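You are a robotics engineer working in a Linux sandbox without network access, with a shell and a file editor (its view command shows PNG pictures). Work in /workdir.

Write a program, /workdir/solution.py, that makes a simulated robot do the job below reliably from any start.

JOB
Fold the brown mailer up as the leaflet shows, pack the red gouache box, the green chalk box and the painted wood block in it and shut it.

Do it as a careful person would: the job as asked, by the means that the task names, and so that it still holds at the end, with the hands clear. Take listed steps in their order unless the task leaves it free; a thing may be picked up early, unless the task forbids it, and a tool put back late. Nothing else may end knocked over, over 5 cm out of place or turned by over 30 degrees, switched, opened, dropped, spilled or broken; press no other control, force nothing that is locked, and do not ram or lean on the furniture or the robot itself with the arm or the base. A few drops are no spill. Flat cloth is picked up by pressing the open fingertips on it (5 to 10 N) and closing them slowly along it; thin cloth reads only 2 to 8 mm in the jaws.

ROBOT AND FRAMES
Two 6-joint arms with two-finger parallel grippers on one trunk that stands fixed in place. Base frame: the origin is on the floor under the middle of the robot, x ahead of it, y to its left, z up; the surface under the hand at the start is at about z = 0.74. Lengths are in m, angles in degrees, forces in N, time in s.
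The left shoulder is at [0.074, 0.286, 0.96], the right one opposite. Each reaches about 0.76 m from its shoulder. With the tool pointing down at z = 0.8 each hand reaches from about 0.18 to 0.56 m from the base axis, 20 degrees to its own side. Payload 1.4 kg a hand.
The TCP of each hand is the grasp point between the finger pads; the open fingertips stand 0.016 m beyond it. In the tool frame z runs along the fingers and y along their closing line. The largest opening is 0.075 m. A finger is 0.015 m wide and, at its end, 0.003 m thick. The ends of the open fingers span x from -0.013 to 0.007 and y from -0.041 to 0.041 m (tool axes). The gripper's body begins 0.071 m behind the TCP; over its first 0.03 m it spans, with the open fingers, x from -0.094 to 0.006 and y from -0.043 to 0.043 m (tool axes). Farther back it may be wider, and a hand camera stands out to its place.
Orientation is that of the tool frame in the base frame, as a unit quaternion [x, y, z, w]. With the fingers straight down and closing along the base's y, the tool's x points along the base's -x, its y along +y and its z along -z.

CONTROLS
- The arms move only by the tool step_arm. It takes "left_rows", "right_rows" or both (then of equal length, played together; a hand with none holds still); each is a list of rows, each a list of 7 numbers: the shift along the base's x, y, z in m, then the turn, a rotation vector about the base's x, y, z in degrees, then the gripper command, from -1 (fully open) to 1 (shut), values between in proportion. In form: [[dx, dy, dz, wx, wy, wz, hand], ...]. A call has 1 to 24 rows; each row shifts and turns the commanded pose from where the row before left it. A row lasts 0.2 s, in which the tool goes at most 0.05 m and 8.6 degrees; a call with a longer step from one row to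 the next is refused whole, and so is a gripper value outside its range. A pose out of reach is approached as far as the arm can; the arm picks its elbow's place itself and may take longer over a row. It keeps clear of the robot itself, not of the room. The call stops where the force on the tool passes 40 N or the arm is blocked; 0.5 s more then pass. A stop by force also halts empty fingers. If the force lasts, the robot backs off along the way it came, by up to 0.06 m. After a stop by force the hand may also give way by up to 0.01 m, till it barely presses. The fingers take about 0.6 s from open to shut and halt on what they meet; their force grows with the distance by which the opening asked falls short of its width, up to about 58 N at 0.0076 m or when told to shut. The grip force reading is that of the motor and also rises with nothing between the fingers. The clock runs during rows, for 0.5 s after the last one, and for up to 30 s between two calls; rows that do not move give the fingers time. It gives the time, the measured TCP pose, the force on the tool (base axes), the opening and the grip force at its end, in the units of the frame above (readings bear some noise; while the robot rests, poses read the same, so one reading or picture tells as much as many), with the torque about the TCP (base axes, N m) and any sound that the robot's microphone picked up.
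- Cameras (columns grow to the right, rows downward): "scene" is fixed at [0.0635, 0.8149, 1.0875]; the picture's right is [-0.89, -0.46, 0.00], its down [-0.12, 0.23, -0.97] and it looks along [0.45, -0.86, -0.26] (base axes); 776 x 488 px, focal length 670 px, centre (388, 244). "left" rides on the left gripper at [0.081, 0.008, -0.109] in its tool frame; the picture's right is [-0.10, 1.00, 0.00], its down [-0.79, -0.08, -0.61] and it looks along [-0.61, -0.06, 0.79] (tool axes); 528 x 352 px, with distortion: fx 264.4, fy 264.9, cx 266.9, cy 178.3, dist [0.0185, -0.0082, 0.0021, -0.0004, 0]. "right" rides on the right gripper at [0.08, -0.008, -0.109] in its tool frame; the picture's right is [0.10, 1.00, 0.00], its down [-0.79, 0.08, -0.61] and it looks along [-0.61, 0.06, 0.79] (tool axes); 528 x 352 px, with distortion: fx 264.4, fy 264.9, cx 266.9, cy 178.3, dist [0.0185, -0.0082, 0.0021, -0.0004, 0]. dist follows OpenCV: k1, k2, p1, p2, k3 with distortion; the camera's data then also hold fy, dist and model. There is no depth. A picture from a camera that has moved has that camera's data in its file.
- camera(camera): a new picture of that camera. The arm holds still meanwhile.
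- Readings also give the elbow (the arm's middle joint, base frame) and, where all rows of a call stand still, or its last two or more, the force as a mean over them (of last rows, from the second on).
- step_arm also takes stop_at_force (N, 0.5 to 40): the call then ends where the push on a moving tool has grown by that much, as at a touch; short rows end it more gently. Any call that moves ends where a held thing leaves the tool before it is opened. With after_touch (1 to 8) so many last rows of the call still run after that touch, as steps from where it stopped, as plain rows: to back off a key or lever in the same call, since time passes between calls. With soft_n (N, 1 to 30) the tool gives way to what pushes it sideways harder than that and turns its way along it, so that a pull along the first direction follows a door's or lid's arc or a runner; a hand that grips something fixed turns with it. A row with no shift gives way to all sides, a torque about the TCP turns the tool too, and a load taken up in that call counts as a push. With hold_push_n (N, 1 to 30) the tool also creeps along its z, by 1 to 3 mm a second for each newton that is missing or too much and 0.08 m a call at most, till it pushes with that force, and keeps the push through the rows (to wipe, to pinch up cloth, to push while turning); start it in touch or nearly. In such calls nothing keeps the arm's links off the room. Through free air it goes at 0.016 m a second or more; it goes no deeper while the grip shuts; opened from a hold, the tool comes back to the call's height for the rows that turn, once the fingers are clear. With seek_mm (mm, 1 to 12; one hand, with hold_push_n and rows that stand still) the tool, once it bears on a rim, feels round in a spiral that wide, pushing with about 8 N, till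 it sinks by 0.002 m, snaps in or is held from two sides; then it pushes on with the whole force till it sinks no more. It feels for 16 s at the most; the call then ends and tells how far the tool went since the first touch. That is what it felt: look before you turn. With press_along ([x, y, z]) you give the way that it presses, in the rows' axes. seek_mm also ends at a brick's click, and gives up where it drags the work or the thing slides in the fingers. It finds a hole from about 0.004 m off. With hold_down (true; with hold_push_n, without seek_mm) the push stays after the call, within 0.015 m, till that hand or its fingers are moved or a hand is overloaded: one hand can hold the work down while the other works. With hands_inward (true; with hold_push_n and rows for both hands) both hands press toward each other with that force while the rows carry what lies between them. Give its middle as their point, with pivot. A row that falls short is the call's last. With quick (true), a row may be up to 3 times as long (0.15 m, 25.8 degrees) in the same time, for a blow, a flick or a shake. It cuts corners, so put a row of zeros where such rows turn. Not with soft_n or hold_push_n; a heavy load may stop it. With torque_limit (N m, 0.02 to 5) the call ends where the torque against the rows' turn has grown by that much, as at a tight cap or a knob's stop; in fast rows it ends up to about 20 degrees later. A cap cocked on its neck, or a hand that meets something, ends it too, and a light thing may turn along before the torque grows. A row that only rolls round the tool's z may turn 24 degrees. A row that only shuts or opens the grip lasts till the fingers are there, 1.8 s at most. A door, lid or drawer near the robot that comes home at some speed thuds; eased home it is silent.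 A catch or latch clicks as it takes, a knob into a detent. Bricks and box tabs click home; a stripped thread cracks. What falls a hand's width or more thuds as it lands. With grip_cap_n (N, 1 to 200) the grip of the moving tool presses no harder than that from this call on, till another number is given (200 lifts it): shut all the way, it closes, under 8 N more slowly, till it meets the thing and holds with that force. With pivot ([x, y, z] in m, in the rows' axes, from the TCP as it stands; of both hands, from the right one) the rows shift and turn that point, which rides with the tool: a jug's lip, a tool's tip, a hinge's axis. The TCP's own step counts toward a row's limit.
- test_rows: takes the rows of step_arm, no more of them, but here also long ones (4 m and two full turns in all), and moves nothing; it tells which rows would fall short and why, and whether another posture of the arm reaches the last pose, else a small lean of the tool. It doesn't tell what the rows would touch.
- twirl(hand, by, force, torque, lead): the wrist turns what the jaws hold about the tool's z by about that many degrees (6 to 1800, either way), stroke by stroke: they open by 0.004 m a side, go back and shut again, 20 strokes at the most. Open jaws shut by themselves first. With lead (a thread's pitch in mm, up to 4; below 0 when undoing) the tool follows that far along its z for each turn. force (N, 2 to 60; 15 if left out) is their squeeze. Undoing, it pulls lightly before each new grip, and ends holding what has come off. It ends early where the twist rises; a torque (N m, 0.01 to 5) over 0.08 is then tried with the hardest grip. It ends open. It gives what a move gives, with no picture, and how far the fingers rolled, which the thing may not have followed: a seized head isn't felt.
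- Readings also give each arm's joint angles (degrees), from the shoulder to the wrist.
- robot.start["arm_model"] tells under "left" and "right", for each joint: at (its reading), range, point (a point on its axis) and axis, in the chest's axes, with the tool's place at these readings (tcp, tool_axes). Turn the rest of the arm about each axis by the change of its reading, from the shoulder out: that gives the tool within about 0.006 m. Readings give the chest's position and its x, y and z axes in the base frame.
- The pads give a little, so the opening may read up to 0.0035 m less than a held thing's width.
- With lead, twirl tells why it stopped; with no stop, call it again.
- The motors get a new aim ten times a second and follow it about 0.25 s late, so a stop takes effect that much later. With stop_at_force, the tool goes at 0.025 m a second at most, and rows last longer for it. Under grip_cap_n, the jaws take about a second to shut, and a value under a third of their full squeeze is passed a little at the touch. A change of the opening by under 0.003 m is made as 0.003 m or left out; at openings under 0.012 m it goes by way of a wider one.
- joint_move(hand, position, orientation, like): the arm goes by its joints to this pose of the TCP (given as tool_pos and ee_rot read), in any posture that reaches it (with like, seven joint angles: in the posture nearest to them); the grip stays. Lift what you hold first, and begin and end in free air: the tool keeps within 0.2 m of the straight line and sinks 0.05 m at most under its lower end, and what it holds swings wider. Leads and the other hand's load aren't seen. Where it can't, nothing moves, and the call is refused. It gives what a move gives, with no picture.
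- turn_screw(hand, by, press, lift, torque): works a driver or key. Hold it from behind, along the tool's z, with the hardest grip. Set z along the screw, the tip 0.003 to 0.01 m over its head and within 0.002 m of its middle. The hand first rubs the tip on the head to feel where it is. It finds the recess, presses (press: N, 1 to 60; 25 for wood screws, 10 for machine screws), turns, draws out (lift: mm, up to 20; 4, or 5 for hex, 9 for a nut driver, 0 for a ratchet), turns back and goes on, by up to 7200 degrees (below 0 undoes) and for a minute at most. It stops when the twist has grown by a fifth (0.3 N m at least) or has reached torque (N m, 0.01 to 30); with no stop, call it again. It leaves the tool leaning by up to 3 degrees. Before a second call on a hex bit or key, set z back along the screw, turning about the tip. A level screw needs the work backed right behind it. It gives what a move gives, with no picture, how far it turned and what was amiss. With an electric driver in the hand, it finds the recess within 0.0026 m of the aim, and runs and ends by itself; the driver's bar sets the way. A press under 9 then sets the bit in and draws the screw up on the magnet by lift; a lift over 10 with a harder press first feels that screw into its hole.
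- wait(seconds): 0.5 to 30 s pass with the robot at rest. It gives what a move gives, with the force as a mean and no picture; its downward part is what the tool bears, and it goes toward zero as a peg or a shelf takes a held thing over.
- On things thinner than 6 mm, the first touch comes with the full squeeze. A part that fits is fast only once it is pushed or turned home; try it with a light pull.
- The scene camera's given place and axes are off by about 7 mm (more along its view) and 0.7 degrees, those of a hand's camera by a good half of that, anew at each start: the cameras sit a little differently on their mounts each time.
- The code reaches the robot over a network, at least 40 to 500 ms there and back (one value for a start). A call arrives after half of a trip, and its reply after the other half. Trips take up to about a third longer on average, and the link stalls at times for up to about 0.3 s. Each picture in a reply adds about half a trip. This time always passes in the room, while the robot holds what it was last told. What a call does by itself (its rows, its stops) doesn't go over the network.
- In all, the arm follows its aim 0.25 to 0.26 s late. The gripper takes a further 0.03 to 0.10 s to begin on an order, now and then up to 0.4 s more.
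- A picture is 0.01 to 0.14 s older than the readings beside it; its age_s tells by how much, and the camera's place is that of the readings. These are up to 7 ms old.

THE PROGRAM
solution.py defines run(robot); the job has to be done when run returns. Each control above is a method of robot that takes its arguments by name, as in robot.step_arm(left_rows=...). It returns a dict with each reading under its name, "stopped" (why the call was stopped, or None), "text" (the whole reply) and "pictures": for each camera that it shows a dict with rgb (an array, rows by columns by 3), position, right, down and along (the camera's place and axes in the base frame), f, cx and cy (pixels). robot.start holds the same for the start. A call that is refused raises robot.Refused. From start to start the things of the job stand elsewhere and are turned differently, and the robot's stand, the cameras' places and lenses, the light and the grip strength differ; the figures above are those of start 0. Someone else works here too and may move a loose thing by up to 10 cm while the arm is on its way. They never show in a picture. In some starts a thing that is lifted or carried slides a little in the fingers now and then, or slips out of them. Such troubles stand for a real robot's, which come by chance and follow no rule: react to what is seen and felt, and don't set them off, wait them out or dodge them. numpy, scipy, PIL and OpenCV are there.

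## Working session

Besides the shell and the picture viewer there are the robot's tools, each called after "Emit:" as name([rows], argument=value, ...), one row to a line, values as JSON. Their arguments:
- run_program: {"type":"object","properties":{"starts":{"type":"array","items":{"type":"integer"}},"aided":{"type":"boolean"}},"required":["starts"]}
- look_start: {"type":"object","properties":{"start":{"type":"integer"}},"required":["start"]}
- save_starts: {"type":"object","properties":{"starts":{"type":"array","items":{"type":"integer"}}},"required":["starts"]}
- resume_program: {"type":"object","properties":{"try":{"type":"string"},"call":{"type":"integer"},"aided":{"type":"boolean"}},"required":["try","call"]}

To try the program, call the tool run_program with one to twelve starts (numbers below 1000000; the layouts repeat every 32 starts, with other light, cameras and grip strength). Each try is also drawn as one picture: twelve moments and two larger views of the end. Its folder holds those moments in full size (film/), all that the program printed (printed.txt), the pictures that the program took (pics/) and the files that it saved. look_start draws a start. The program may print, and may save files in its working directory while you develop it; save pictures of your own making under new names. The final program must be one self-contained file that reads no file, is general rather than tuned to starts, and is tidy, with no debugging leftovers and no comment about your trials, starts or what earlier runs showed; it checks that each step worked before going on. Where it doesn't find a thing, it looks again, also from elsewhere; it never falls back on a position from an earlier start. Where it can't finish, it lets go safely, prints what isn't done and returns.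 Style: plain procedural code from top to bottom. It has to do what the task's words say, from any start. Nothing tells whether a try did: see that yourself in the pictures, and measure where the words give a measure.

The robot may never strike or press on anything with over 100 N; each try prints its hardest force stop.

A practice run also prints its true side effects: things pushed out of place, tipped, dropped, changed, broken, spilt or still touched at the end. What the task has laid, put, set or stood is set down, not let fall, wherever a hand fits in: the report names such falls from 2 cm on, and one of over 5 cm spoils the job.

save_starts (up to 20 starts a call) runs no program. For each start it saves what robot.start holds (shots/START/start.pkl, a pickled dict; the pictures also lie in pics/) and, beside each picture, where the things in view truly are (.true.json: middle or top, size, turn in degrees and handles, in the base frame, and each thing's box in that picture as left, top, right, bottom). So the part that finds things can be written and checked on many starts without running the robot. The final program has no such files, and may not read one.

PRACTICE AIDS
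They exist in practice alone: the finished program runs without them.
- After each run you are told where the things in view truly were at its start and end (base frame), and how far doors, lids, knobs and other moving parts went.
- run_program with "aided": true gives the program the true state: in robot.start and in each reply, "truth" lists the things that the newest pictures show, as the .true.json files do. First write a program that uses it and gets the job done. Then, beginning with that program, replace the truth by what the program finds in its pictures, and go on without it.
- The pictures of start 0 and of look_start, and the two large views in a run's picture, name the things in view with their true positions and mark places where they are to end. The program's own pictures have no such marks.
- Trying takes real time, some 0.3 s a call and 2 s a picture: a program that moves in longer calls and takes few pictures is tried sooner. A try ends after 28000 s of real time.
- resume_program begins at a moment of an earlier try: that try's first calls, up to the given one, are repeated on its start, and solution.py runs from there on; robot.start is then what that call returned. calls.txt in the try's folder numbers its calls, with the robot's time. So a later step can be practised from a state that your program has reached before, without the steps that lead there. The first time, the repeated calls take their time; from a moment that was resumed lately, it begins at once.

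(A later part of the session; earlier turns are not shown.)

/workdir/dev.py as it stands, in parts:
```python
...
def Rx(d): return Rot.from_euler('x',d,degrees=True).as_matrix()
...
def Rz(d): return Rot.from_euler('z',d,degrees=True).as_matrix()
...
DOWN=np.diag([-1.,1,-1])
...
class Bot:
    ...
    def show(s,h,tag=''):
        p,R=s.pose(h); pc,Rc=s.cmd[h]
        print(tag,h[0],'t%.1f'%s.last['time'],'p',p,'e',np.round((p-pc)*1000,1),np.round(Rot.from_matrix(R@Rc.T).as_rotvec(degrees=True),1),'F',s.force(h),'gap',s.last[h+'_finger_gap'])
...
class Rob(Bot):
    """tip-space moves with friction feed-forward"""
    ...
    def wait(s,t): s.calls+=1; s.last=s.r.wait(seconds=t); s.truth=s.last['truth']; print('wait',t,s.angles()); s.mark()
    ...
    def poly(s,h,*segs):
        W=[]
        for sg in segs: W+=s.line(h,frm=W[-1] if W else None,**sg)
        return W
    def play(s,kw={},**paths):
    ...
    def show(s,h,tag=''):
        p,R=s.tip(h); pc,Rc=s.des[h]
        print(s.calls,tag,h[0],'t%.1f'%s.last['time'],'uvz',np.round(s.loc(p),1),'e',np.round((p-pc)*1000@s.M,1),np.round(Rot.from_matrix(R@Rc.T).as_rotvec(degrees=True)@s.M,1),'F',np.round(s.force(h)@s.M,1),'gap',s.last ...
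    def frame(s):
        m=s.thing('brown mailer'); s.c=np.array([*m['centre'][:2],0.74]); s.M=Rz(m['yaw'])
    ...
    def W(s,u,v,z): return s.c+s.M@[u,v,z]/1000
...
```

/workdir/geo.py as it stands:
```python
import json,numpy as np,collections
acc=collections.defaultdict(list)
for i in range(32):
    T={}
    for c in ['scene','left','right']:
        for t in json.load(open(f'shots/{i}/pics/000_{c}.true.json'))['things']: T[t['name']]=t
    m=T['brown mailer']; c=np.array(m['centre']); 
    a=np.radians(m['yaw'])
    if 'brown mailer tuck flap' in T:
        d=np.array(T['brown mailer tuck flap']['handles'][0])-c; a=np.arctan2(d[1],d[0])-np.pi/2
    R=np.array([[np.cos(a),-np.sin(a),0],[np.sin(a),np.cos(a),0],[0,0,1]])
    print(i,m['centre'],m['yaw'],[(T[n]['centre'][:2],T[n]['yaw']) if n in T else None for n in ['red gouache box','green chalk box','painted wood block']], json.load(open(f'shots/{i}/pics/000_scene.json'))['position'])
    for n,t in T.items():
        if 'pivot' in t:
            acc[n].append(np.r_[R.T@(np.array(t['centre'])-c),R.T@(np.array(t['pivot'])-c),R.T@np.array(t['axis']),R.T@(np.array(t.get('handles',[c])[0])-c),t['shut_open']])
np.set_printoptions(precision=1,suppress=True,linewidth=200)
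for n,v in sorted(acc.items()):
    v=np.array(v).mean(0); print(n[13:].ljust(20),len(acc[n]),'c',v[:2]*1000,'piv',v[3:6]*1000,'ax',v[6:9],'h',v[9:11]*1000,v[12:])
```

View /workdir/v/leaf.png

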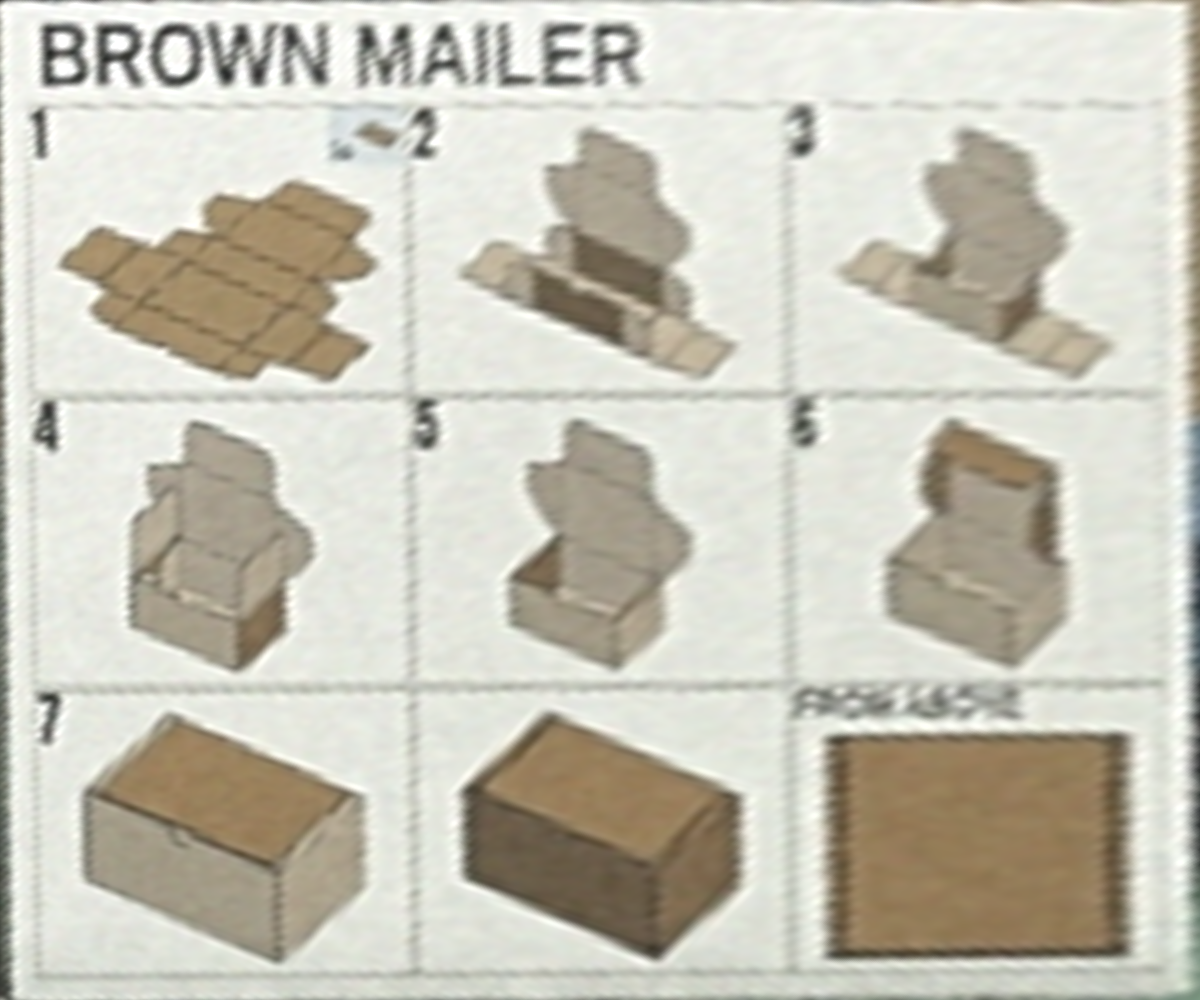

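View /workdir/v/f.png

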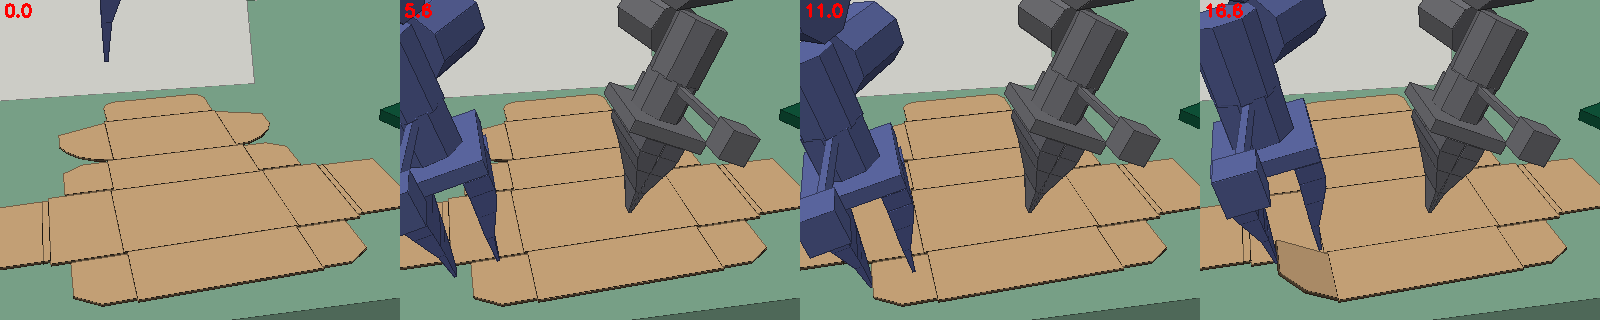

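```bash
cd /workdir; python3 geo.py | cut -c1-220
```

```text
0 [0.508, -0.066, 0.741] 19.0 [([0.404, -0.341], 2.0), ([0.543, -0.325], -10.0), ([0.441, 0.316], -42.0)] [0.0635, 0.8149, 1.0875]
1 [0.453, 0.125, 0.741] -34.0 [([0.32, -0.252], 90.0), ([0.551, -0.225], 44.0), ([0.412, 0.461], 126.0)] [0.0959, 0.974, 1.1601]
2 [0.364, -0.041, 0.741] -94.0 [([0.329, -0.324], 178.0), ([0.488, -0.299], 14.0), ([0.483, 0.386], -164.0)] [0.2417, -0.8868, 1.1437]
3 [0.425, 0.114, 0.741] -86.0 [([0.364, -0.321], -19.0), ([0.501, -0.307], -179.0), ([0.466, 0.424], 102.0)] [0.2846, -0.8662, 1.1876]
4 [0.315, 0.148, 0.741] -84.0 [([0.335, -0.217], 47.0), ([0.448, -0.181], -73.0), ([0.286, 0.497], -58.0)] [0.1036, 0.98, 1.23]
5 [0.467, 0.015, 0.741] -91.0 [([0.375, -0.299], 39.0), ([0.564, -0.279], 1.0), ([0.472, 0.367], 141.0)] [0.094, -1.1466, 1.2202]
6 [0.301, -0.007, 0.741] -83.0 [([0.226, -0.385], -120.0), ([0.346, -0.372], 7.0), ([0.38, 0.318], -53.0)] [0.2164, 0.8186, 1.2628]
7 [0.416, 0.035, 0.741] -122.0 [([0.313, -0.257], 9.0), ([0.411, -0.271], -135.0), ([0.383, 0.428], 93.0)] [0.0771, -0.7343, 1.225]
8 [0.382, -0.009, 0.741] -110.0 [([0.309, -0.351], 160.0), ([0.411, -0.318], -69.0), ([0.408, 0.362], 61.0)] [0.3616, 0.8675, 1.2696]
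9 [0.489, 0.125, 0.741] -166.0 [([0.369, -0.243], -24.0), ([0.595, -0.264], -67.0), ([0.443, 0.405], 160.0)] [0.4088, 0.9073, 1.2107]
10 [0.452, 0.107, 0.741] -124.0 [([0.439, -0.248], -102.0), ([0.592, -0.261], 109.0), ([0.431, 0.42], -139.0)] [0.0539, 1.246, 1.1225]
11 [0.303, 0.003, 0.741] -109.0 [([0.252, -0.318], -48.0), ([0.391, -0.344], 1.0), ([0.375, 0.361], 141.0)] [0.0009, -0.8671, 1.1906]
12 [0.461, 0.027, 0.741] -96.0 [([0.418, -0.347], 174.0), ([0.578, -0.342], 33.0), ([0.526, 0.372], -101.0)] [0.1229, 0.8343, 1.0966]
13 [0.433, 0.188, 0.741] -134.0 [([0.363, -0.204], -156.0), ([0.493, -0.181], -143.0), ([0.387, 0.497], 135.0)] [-0.0596, 0.9176, 1.1207]
14 [0.456, 0.041, 0.741] -37.0 [([0.382, -0.271], -152.0), ([0.575, -0.212], 53.0), ([0.49, 0.429], -61.0)] [0.2369, -1.2138, 1.2026]
15 [0.4, -0.052, 0.741] -86.0 [([0.382, -0.353], -162.0), ([0.55, -0.374], -155.0), ([0.47, 0.342], 14.0)] [0.1872, 0.7937, 1.1044]
16 [0.368, 0.065, 0.741] -55.0 [([0.315, -0.229], -128.0), ([0.434, -0.251], -171.0), ([0.351, 0.447], 16.0)] [0.1543, -1.1585, 1.2118]
17 [0.397, 0.11, 0.741] -23.0 [([0.337, -0.212], 77.0), ([0.421, -0.168], 123.0), ([0.332, 0.448], -81.0)] [0.5226, -0.8251, 1.1784]
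18 [0.299, 0.093, 0.741] -104.0 [([0.241, -0.254], -80.0), ([0.439, -0.213], 93.0), ([0.315, 0.423], 130.0)] [0.0831, -0.8003, 1.1539]
19 [0.408, 0.02, 0.741] -92.0 [([0.306, -0.337], -98.0), ([0.552, -0.372], -66.0), ([0.466, 0.36], -122.0)] [0.1603, -1.2469, 1.3146]
20 [0.437, -0.085, 0.741] -70.0 [([0.35, -0.359], 59.0), ([0.529, -0.394], -30.0), ([0.481, 0.25], 129.0)] [0.2713, 0.8124, 1.0593]
21 [0.332, 0.041, 0.741] -87.0 [([0.261, -0.343], 9.0), ([0.43, -0.35], -45.0), ([0.371, 0.339], -80.0)] [0.3993, -0.9076, 1.2933]
22 [0.5, 0.079, 0.741] -136.0 [([0.36, -0.296], 22.0), ([0.593, -0.301], -74.0), ([0.478, 0.335], -82.0)] [0.3211, 0.9188, 1.1127]
23 [0.32, 0.168, 0.741] -131.0 [([0.222, -0.162], -136.0), ([0.351, -0.154], -6.0), ([0.287, 0.491], -59.0)] [0.2982, 1.0548, 1.2407]
24 [0.423, 0.075, 0.741] -122.0 [([0.396, -0.319], 3.0), ([0.546, -0.266], 116.0), ([0.459, 0.414], 106.0)] [0.1271, 0.8933, 1.2427]
25 [0.405, 0.103, 0.741] -127.0 [([0.272, -0.252], -105.0), ([0.492, -0.27], -72.0), ([0.377, 0.397], -13.0)] [0.328, -0.8302, 1.2269]
26 [0.416, -0.035, 0.741] -79.0 [([0.329, -0.369], -175.0), ([0.482, -0.409], 159.0), ([0.448, 0.294], -103.0)] [0.4248, 0.8557, 1.1391]
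27 [0.464, 0.01, 0.741] -158.0 [([0.402, -0.345], -77.0), ([0.512, -0.354], 28.0), ([0.448, 0.341], 45.0)] [-0.3296, -1.0203, 1.3127]
28 [0.375, 0.114, 0.741] -92.0 [([0.326, -0.273], -150.0), ([0.458, -0.255], -82.0), ([0.335, 0.425], 107.0)] [0.1559, 1.2567, 1.3287]
29 [0.312, 0.015, 0.741] -48.0 [([0.296, -0.361], -173.0), ([0.422, -0.412], -151.0), ([0.286, 0.293], 9.0)] [0.4957, -1.338, 1.1502]
30 [0.436, 0.027, 0.741] -12.0 [([0.374, -0.356], -4.0), ([0.491, -0.345], 1.0), ([0.386, 0.364], 132.0)] [0.4916, -0.9629, 1.1145]
31 [0.461, 0.073, 0.741] -55.0 [([0.364, -0.3], -88.0), ([0.507, -0.37], 71.0), ([0.383, 0.357], -168.0)] [-0.0212, -0.8325, 1.0621]
back wall            26 c [-0.1 91.2] piv [-0.1 56.5  0. ] ax [1. 0. 0.] h [0. 0.] [90.  0.]
front wall           29 c [ -0.  -90.7] piv [ -0.  -56.5   0. ] ax [-1. -0.  0.] h [0. 0.] [90.  0.]
left back ear        20 c [-112.6   89.6] piv [-87.4  91.7   0. ] ax [0. 1. 0.] h [-132.1   85.8] [90.  0.]
left front ear       30 c [-112.7  -89.8] piv [-87.4 -91.8   0. ] ax [-0.  1.  0.] h [-131.8  -85.8] [90.  0.]
left inner wall      25 c [-200.6   -0.1] piv [-166.7   -0.3    0. ] ax [-0.  1.  0.] h [-227.    -0.4] [90.  0.]
left lid wing        8 c [-105.4  180.4] piv [-79.8 179.    0. ] ax [-0.  1.  0.] h [-131.6  191.2] [90.  0.]
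left outer wall      31 c [-125.5   -0. ] piv [-90.8   0.1   0. ] ax [-0.  1.  0.] h [0. 0.] [90.  0.]
left wall top        31 c [-163.4   -0.3] piv [-159.8   -0.2    0. ] ax [-0.  1.  0.] h [0. 0.] [90.  0.]
lid                  5 c [ -0.5 180.4] piv [ -0.3 125.7   0. ] ax [1. 0. 0.] h [0. 0.] [90.  0.]
right back ear       21 c [112.5  89.8] piv [87.3 91.9  0. ] ax [ 0. -1.  0.] h [131.8  85.9] [90.  0.]
right front ear      27 c [112.6 -89.5] piv [ 87.3 -91.7   0. ] ax [-0. -1.  0.] h [131.9 -85.7] [90.  0.]
right inner wall     23 c [200.6   0.2] piv [166.6   0.2   0. ] ax [ 0. -1.  0.] h [227.    0.3] [90.  0.]
right lid wing       10 c [105.3 180.4] piv [ 79.6 178.9   0. ] ax [-0. -1.  0.] h [131.6 191.3] [90.  0.]
right outer wall     28 c [125.5   0. ] piv [90.8  0.   0. ] ax [-0. -1.  0.] h [0. 0.] [90.  0.]
right wall top       26 c [163.4   0.1] piv [159.9   0.1   0. ] ax [-0. -1.  0.] h [0. 0.] [90.  0.]
tuck flap            2 c [  0.1 266. ] piv [  0.2 235.3   0. ] ax [1. 0. 0.] h [ -0.  289.4] [90.  0.]
```

```bash
cd /workdir; cat runs/014_start15/solution.py; ./last 220; tail -5 runs/014_start15/calls.txt | cut -c1-200; cat runs/011_start15/solution.py
```

```text
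import sys; sys.path.insert(0,'/workdir')
from dev import *
def run(robot):
    b=Rob(robot,state='/workdir/states/s15b'); t0=time.time(); b.frame(); W=b.W; M=b.M; L='left';R='right'
    B=M@Rz(90); RL=B@Rx(-15)@DOWN; o=-RL[:,1]*0.0375/2
    def P(a,r): a=np.radians(a); return W(-87.4-r*np.cos(a),-85,r*np.sin(a))+o
    b.play(left=b.poly(L,dict(F=M@[9,0,0],n=3),dict(p=P(18,54),n=3),dict(p=P(35,54),F=M@[8,0,-2],n=3))); b.show(L,35)
    b.play(left=b.poly(L,dict(p=P(35,65),F=[0,0,0],n=2),dict(p=W(-152,-85,12)+o,n=3))); b.show(L,'back')
    b.play(left=b.poly(L,dict(p=W(-152,-85,0)+o,F=[0,0,-1],n=4),dict(p=W(-130,-85,0)+o,n=5),dict(p=P(30,40),F=[0,0,0],n=3),dict(p=P(50,40),n=2))); b.show(L,50)
    if b.angles().get('left front ear',0)<20: return
    b.play(left=b.poly(L,dict(p=P(20,40),n=2))); b.show(L,'back')
    b.play(left=b.poly(L,dict(p=P(50,40),n=2),dict(p=P(90,38),n=3))); b.show(L,90)
    b.play(left=b.poly(L,dict(p=P(70,40),n=1),dict(p=P(30,42),n=2))); b.show(L,'back'); b.wait(3)
    b.play(left=b.poly(L,dict(p=P(60,40),n=2),dict(p=P(90,38),n=2),dict(p=P(125,38),n=2))); b.show(L,125)
    b.play(left=b.poly(L,dict(p=P(90,40),n=2),dict(p=P(55,42),n=2))); b.show(L,'back')
    b.play(left=b.poly(L,dict(p=P(90,38),n=2),dict(p=P(125,38),n=2),dict(p=P(160,38),n=3))); b.show(L,160)
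    b.play(left=b.poly(L,dict(p=P(125,38),n=2),dict(p=P(90,40),n=2),dict(p=P(70,42),n=1))); b.show(L,'back'); b.wait(4)
    b.pic(L)
    print(time.time()-t0, b.last['time']); print('\n'*3000)
/workdir/runs/014_start15
9 35 l t17.7 uvz [-79.2 -68.1  47.5] e [34.3 16.9 11.7] [ 2.9 -6.7  0.9] F [-0.9  0.5 -1.1] gap 0.0381 {'left front ear': 3.6} (0, 0, 1, -86.0, 0)
10 back l t19.3 uvz [-132.2  -87.6   15.2] e [ 1.7 -2.6 -1.6] [-1.  -0.6 -1.4] F [ 0.4 -0.9  0.8] gap 0.0381 {'left front ear': 3.6} (0, 0, 1, -86.0, 0)
11 50 l t22.8 uvz [-114.1  -85.    28.3] e [-19.1  -0.   -7.2] [-0.7  4.2  1.4] F [-2.9  0.5 -2.2] gap 0.0381 {'left front ear': 32.5} (0, 0, 1, -86.0, 0)
12 back l t23.9 uvz [-122.4  -85.5   14. ] e [-15.5  -0.5  -4.6] [ 0.7  3.3 -0.9] F [-1.9 -0.8  2.1] gap 0.0381 {'left front ear': 16.8} (0, 0, 1, -86.0, 0)
13 90 l t25.5 uvz [-86.2 -85.5  38.6] e [-16.9  -0.5  -4.2] [-0.1  4.3  1.2] F [-4.  -1.4  1.6] gap 0.0381 {'left front ear': 71.3} (0, 0, 1, -86.0, 0)
14 back l t26.7 uvz [-109.5  -88.1   22.4] e [-3.8 -3.1 -3.4] [-0.5  0.9 -0.8] F [ 0.5  2.  -1.2] gap 0.0381 {'left front ear': 41.5} (0, 0, 1, -86.0, 0)
wait 3 {'left front ear': 42.3}
16 125 l t32.1 uvz [-56.1 -87.4  33.5] e [-8.6 -2.4 -2.4] [-0.9  2.   1.1] F [-3.6 -1.7  0.6] gap 0.0381 {'left front ear': 115.6} (0, 0, 1, -86.0, 0)
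17 back l t33.5 uvz [-94.5 -87.3  35.6] e [-1.1 -2.3 -3.7] [-0.4  0.5 -1. ] F [ 1.2  1.5 -0.4] gap 0.0381 {'left front ear': 62.4} (0, 0, 1, -86.0, 0)
18 160 l t35.6 uvz [-38.  -85.4  16.9] e [-4.4 -0.4 -1. ] [-0.8  0.9  1.3] F [-3.6 -2.1  2.2] gap 0.0381 {'left front ear': 156.1} (0, 0, 1, -86.0, 0)
19 back l t37.2 uvz [-85.7 -86.3  40.4] e [-2.  -1.3 -4. ] [-0.2  0.4 -0.9] F [ 1.5  3.4 -1.6] gap 0.0381 {'left front ear': 79.9} (0, 0, 1, -86.0, 0)
wait 4 {'left front ear': 79.4}
221.93817806243896 41.8
17 33.5 s step_arm
18 35.6 s step_arm
19 37.2 s step_arm
20 41.8 s wait
21 41.9 s camera
import sys; sys.path.insert(0,'/workdir')
from dev import *
def run(robot):
    b=Rob(robot,state='/workdir/states/s15a'); t0=time.time(); b.frame(); W=b.W; M=b.M; L='left';R='right'
    B=M@Rz(90)   # base-like frame: x = v, y = -u
    b.play(left=b.poly(L,dict(p=W(-160,-85,20),F=[0,0,0],n=2)),right=b.poly(R,dict(F=[0,0,-12],n=2)))
    for name,tilt,g in [('open15',15,0),('open35',35,0),('shut8',8,1)]:
        RL=B@Rx(-tilt)@DOWN; o=-RL[:,1]*0.0375*(1-g)/2
        b.play(left=b.poly(L,dict(p=W(-152,-85,18)+o,R=RL,g=g),dict(p=W(-152,-85,8)+o,n=2),dict(p=W(-152,-85,0)+o,n=3),dict(F=[0,0,-3],n=2),dict(p=W(-141,-85,0)+o,n=4),dict(F=M@[6,0,-3],n=6))); b.show(L,name+' push')
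        b.pic(L)
        b.play(left=b.line(L,W(-141,-85,2)+o,F=M@[5,0,0],n=5)); b.show(L,2)
        b.play(left=b.line(L,W(-140,-85,8)+o,F=M@[4,0,0],n=4)); b.show(L,8)
        if b.angles().get('left front ear',0)>4: b.pic(L); b.save('s15b'); break
        b.play(left=b.line(L,W(-160,-85,20)+o,F=[0,0,0],n=2))
    print(time.time()-t0, b.last['time']); print('\n'*3000)
```

```bash
cd /workdir; cat > solution.py <<'E'
import sys; sys.path.insert(0,'/workdir')
from dev import *
def run(robot):
    b=Rob(robot); t0=time.time(); b.frame(); W=b.W; M=b.M; L='left';R='right'
    B=M@Rz(90); RL=B@Rx(-15)@DOWN; o=-RL[:,1]*0.0375/2
    def P(a,r): a=np.radians(a); return W(-87.4-r*np.cos(a),-85,r*np.sin(a))+o
    def fold(): b.play(left=b.poly(L,dict(p=P(125,38),n=2),dict(p=P(160,38),n=3))); b.show(L,160)
    def back(): b.play(left=b.poly(L,dict(p=P(125,38),n=2),dict(p=P(90,40),n=2),dict(p=P(55,42),n=2))); b.show(L,'back')
    b.wait(25)
    b.play(left=b.poly(L,dict(p=P(90,38),n=1)))
    fold(); back()
    b.play(left=b.poly(L,dict(p=P(90,38),n=2)))
    fold(); b.wait(25); back(); b.wait(3)
    b.play(left=b.poly(L,dict(p=P(90,38),n=2)))
    fold(); b.play(left=b.poly(L,dict(p=P(170,38),F=[0,0,-8],n=3))); b.show(L,'press'); b.play(left=b.poly(L,dict(p=P(160,38),F=[0,0,0],n=2))); back()
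    # reverse with the other finger's outer face
    b.play(left=b.poly(L,dict(p=W(-110,-85,75)+o,n=2),dict(p=W(-50,-85,75)+o,n=2),dict(p=W(-50,-85,38)+o,n=2))); b.show(L,'inside')
    b.play(left=b.poly(L,dict(p=P(90,38),n=2),dict(p=P(50,38),n=2))); b.show(L,'rev 50')
    b.play(left=b.poly(L,dict(p=P(90,38),n=2),dict(p=P(125,45),n=2))); b.show(L,'rel')
    b.play(left=b.poly(L,dict(p=P(90,38),n=2),dict(p=P(50,38),n=2),dict(p=P(5,38),n=3))); b.show(L,'rev 5')
    b.play(left=b.poly(L,dict(p=P(50,38),n=2),dict(p=P(90,38),n=2),dict(p=P(125,45),n=2))); b.show(L,'rel'); b.wait(10)
    print(time.time()-t0, b.last['time']); print('\n'*3000)
E
```

```text
(no output)
```

Emit:
resume_program(try="runs/014_start15", call=20, aided=true)

```text
start 15: the program ran to its end; ended at 131 s after 20 calls; force stops 0; side effects: order box is still touched; picture: runs/015_start15/film.png
truly, at the start (base frame, m): brown mailer middle [0.4, -0.052, 0.741], turned -86.0 degrees; red gouache box middle [0.382, -0.353, 0.748], turned -162.0 degrees; brown mailer inside top [0.404, -0.051, 0.743], turned -86.0 degrees; green chalk box middle [0.55, -0.374, 0.748], turned -155.0 degrees; painted wood block middle [0.47, 0.342, 0.748], turned 14.0 degrees; brown mailer left front ear middle [0.303, 0.055, 0.741], turned to -0.0 degrees (shut 90.0, open 0.0); brown mailer left outer wall middle [0.391, 0.074, 0.741], turned to -0.0 degrees (shut 90.0, open 0.0); brown mailer left wall top middle [0.389, 0.111, 0.741], turned to 0.0 degrees (shut 90.0, open 0.0); brown mailer left inner wall middle [0.386, 0.149, 0.741], turned to 0.0 degrees (shut 90.0, open 0.0); brown mailer front wall middle [0.309, -0.058, 0.741], turned to 0.0 degrees (shut 90.0, open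 0.0); brown mailer left back ear middle [0.482, 0.067, 0.741], turned to 0.0 degrees (shut 90.0, open 0.0); brown mailer right front ear middle [0.318, -0.17, 0.741], turned to -0.0 degrees (shut 90.0, open 0.0); brown mailer back wall middle [0.491, -0.045, 0.741], turned to -0.0 degrees (shut 90.0, open 0.0); brown mailer right outer wall middle [0.408, -0.177, 0.741], turned to -0.0 degrees (shut 90.0, open 0.0); brown mailer left lid wing middle [0.573, 0.065, 0.741], turned to 0.0 degrees (shut 90.0, open 0.0); brown mailer right wall top middle [0.411, -0.215, 0.741], turned to 0.0 degrees (shut 90.0, open 0.0)
truly, at the end (base frame, m): brown mailer middle [0.4, -0.051, 0.741], turned -86.0 degrees; red gouache box middle [0.382, -0.353, 0.748], turned -162.0 degrees; brown mailer inside top [0.404, -0.051, 0.743], turned -86.0 degrees; green chalk box middle [0.55, -0.374, 0.748], turned -155.0 degrees; painted wood block middle [0.47, 0.342, 0.748], turned 14.0 degrees; brown mailer left front ear middle [0.303, 0.049, 0.758], turned to 39.4 degrees (shut 90.0, open 0.0); brown mailer front wall middle [0.309, -0.058, 0.741], turned to 0.0 degrees (shut 90.0, open 0.0); brown mailer right outer wall middle [0.408, -0.177, 0.741], turned to 0.0 degrees (shut 90.0, open 0.0); brown mailer right front ear middle [0.318, -0.17, 0.741], turned to 0.0 degrees (shut 90.0, open 0.0); brown mailer back wall middle [0.491, -0.045, 0.741], turned to -0.0 degrees (shut 90.0, open 0.0); brown mailer right wall top middle [0.411, -0.214, 0.741], turned to -0.0 degrees (shut 90.0, open 0.0); brown mailer left outer wall middle [0.391, 0.074, 0.741], turned to 0.0 degrees (shut 90.0, open 0.0); brown mailer right back ear middle [0.497, -0.158, 0.741], turned to 0.0 degrees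 (shut 90.0, open 0.0); brown mailer left wall top middle [0.389, 0.112, 0.741], turned to -0.0 degrees (shut 90.0, open 0.0); brown mailer right inner wall middle [0.413, -0.252, 0.741], turned to -0.0 degrees (shut 90.0, open 0.0); brown mailer left inner wall middle [0.386, 0.149, 0.741], turned to 0.0 degrees (shut 90.0, open 0.0)
truly, parts that move: brown mailer left front ear turns from 90 (shut) to 0 (open) degrees: -0 at the start, -0 to 172 on the way, 39.4 at the end; brown mailer left outer wall turns from 90 (shut) to 0 (open) degrees: -0 at the start, -0 to -0 on the way, 0 at the end; brown mailer left wall top turns from 90 (shut) to 0 (open) degrees: 0 at the start, 0 to 0 on the way, -0 at the end; brown mailer left inner wall turns from 90 (shut) to 0 (open) degrees: 0 at the start, 0 to 0 on the way, 0 at the end; brown mailer front wall turns from 90 (shut) to 0 (open) degrees: 0 at the start, 0 to 0 on the way, 0 at the end; brown mailer left back ear turns from 90 (shut) to 0 (open) degrees: 0 at the start, 0 to 0 on the way, -0 at the end; brown mailer right front ear turns from 90 (shut) to 0 (open) degrees: -0 at the start, -0 to -0 on the way, 0 at the end; brown mailer back wall turns from 90 (shut) to 0 (open) degrees: -0 at the start, -0 to -0 on the way, -0 at the end
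```

```bash
cd /workdir; ./last 200
```

```text
/workdir/runs/015_start15
resumed (np.float64(0.00019999999999998838), '/workdir/runs/014_start15/states.pkl') 20
wait 25 {'left front ear': 79.4}
23 160 l t69.9 uvz [-37.  -85.9  17.1] e [-3.4 -0.9 -0.7] [-0.7  1.   1.2] F [-3.1 -1.9  1.6] gap 0.0381 {'left front ear': 156.3} (0, 0, 1, -86.0, 0)
24 back l t71.7 uvz [-94.  -86.9  36.3] e [-0.6 -1.9 -2.9] [-0.3  0.3 -1.2] F [ 2.   1.8 -1.1] gap 0.0381 {'left front ear': 83.4} (0, 0, 1, -86.0, 0)
26 160 l t74.3 uvz [-37.4 -85.5  15.8] e [-3.8 -0.5 -2. ] [-0.7  0.7  1.2] F [-3.  -2.8  1.2] gap 0.0381 {'left front ear': 158.2} (0, 0, 1, -86.0, 0)
wait 25 {'left front ear': 160.3}
28 back l t101.7 uvz [-93.3 -87.8  35.7] e [ 0.1 -2.8 -3.5] [-0.3  0.3 -0.7] F [ 1.9  2.9 -1.3] gap 0.0381 {'left front ear': 96.3} (-1, 0, 1, -86.0, 0)
wait 3 {'left front ear': 96.2}
31 160 l t108.0 uvz [-36.5 -85.6  17.3] e [-2.9 -0.6 -0.5] [-0.6  0.7  1.5] F [-2.6 -2.7  1.3] gap 0.0381 {'left front ear': 156.7} (-1, 0, 1, -86.0, 0)
32 press l t109.3 uvz [-37.5 -84.3   6. ] e [-5.6  0.7 -5.5] [-0.3  1.6  1.5] F [-1.9 -2.1  8.1] gap 0.0378 {'left front ear': 172.0} (-1, 0, 1, -86.0, 0)
34 back l t112.1 uvz [-94.6 -86.4  35.3] e [-1.3 -1.4 -4. ] [-0.4  0.5 -1.1] F [ 2.   1.8 -0.1] gap 0.0381 {'left front ear': 99.3} (-1, 0, 1, -86.0, 0)
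35 inside l t114.0 uvz [-32.5 -87.2  41.3] e [-0.7 -2.2 -1.6] [-0.6  0.5  1. ] F [-0.8 -0.   1.4] gap 0.0381 {'left front ear': 99.3} (-1, 0, 1, -86.0, 0)
36 rev 50 l t115.4 uvz [-93.3 -87.2  32. ] e [ 0.4 -2.2 -1.9] [-0.2 -0.3 -1.1] F [ 2.2  1.4 -1.3] gap 0.0381 {'left front ear': 47.2} (-1, 0, 1, -86.0, 0)
37 rel l t116.8 uvz [-44.7 -85.2  42.1] e [-1.2 -0.2  0.4] [-0.4  0.5  1.1] F [-2.1 -1.7  0.8] gap 0.0381 {'left front ear': 77.9} (-1, 0, 1, -86.0, 0)
38 rev 5 l t118.8 uvz [-104.6  -86.6    9. ] e [ 2.5 -1.6  0.9] [-0.1 -0.4 -1.4] F [ 0.5 -0.3  1.8] gap 0.0381 {'left front ear': 8.1} (-1, 0, 1, -86.0, 0)
39 rel l t120.7 uvz [-46.1 -85.4  41.4] e [-2.6 -0.4 -0.3] [-0.4  0.3  1.1] F [-2.6 -2.7 -0.3] gap 0.0381 {'left front ear': 39.4} (-1, 0, 1, -86.0, 0)
wait 10 {'left front ear': 39.4}
543.0009491443634 131.3
```

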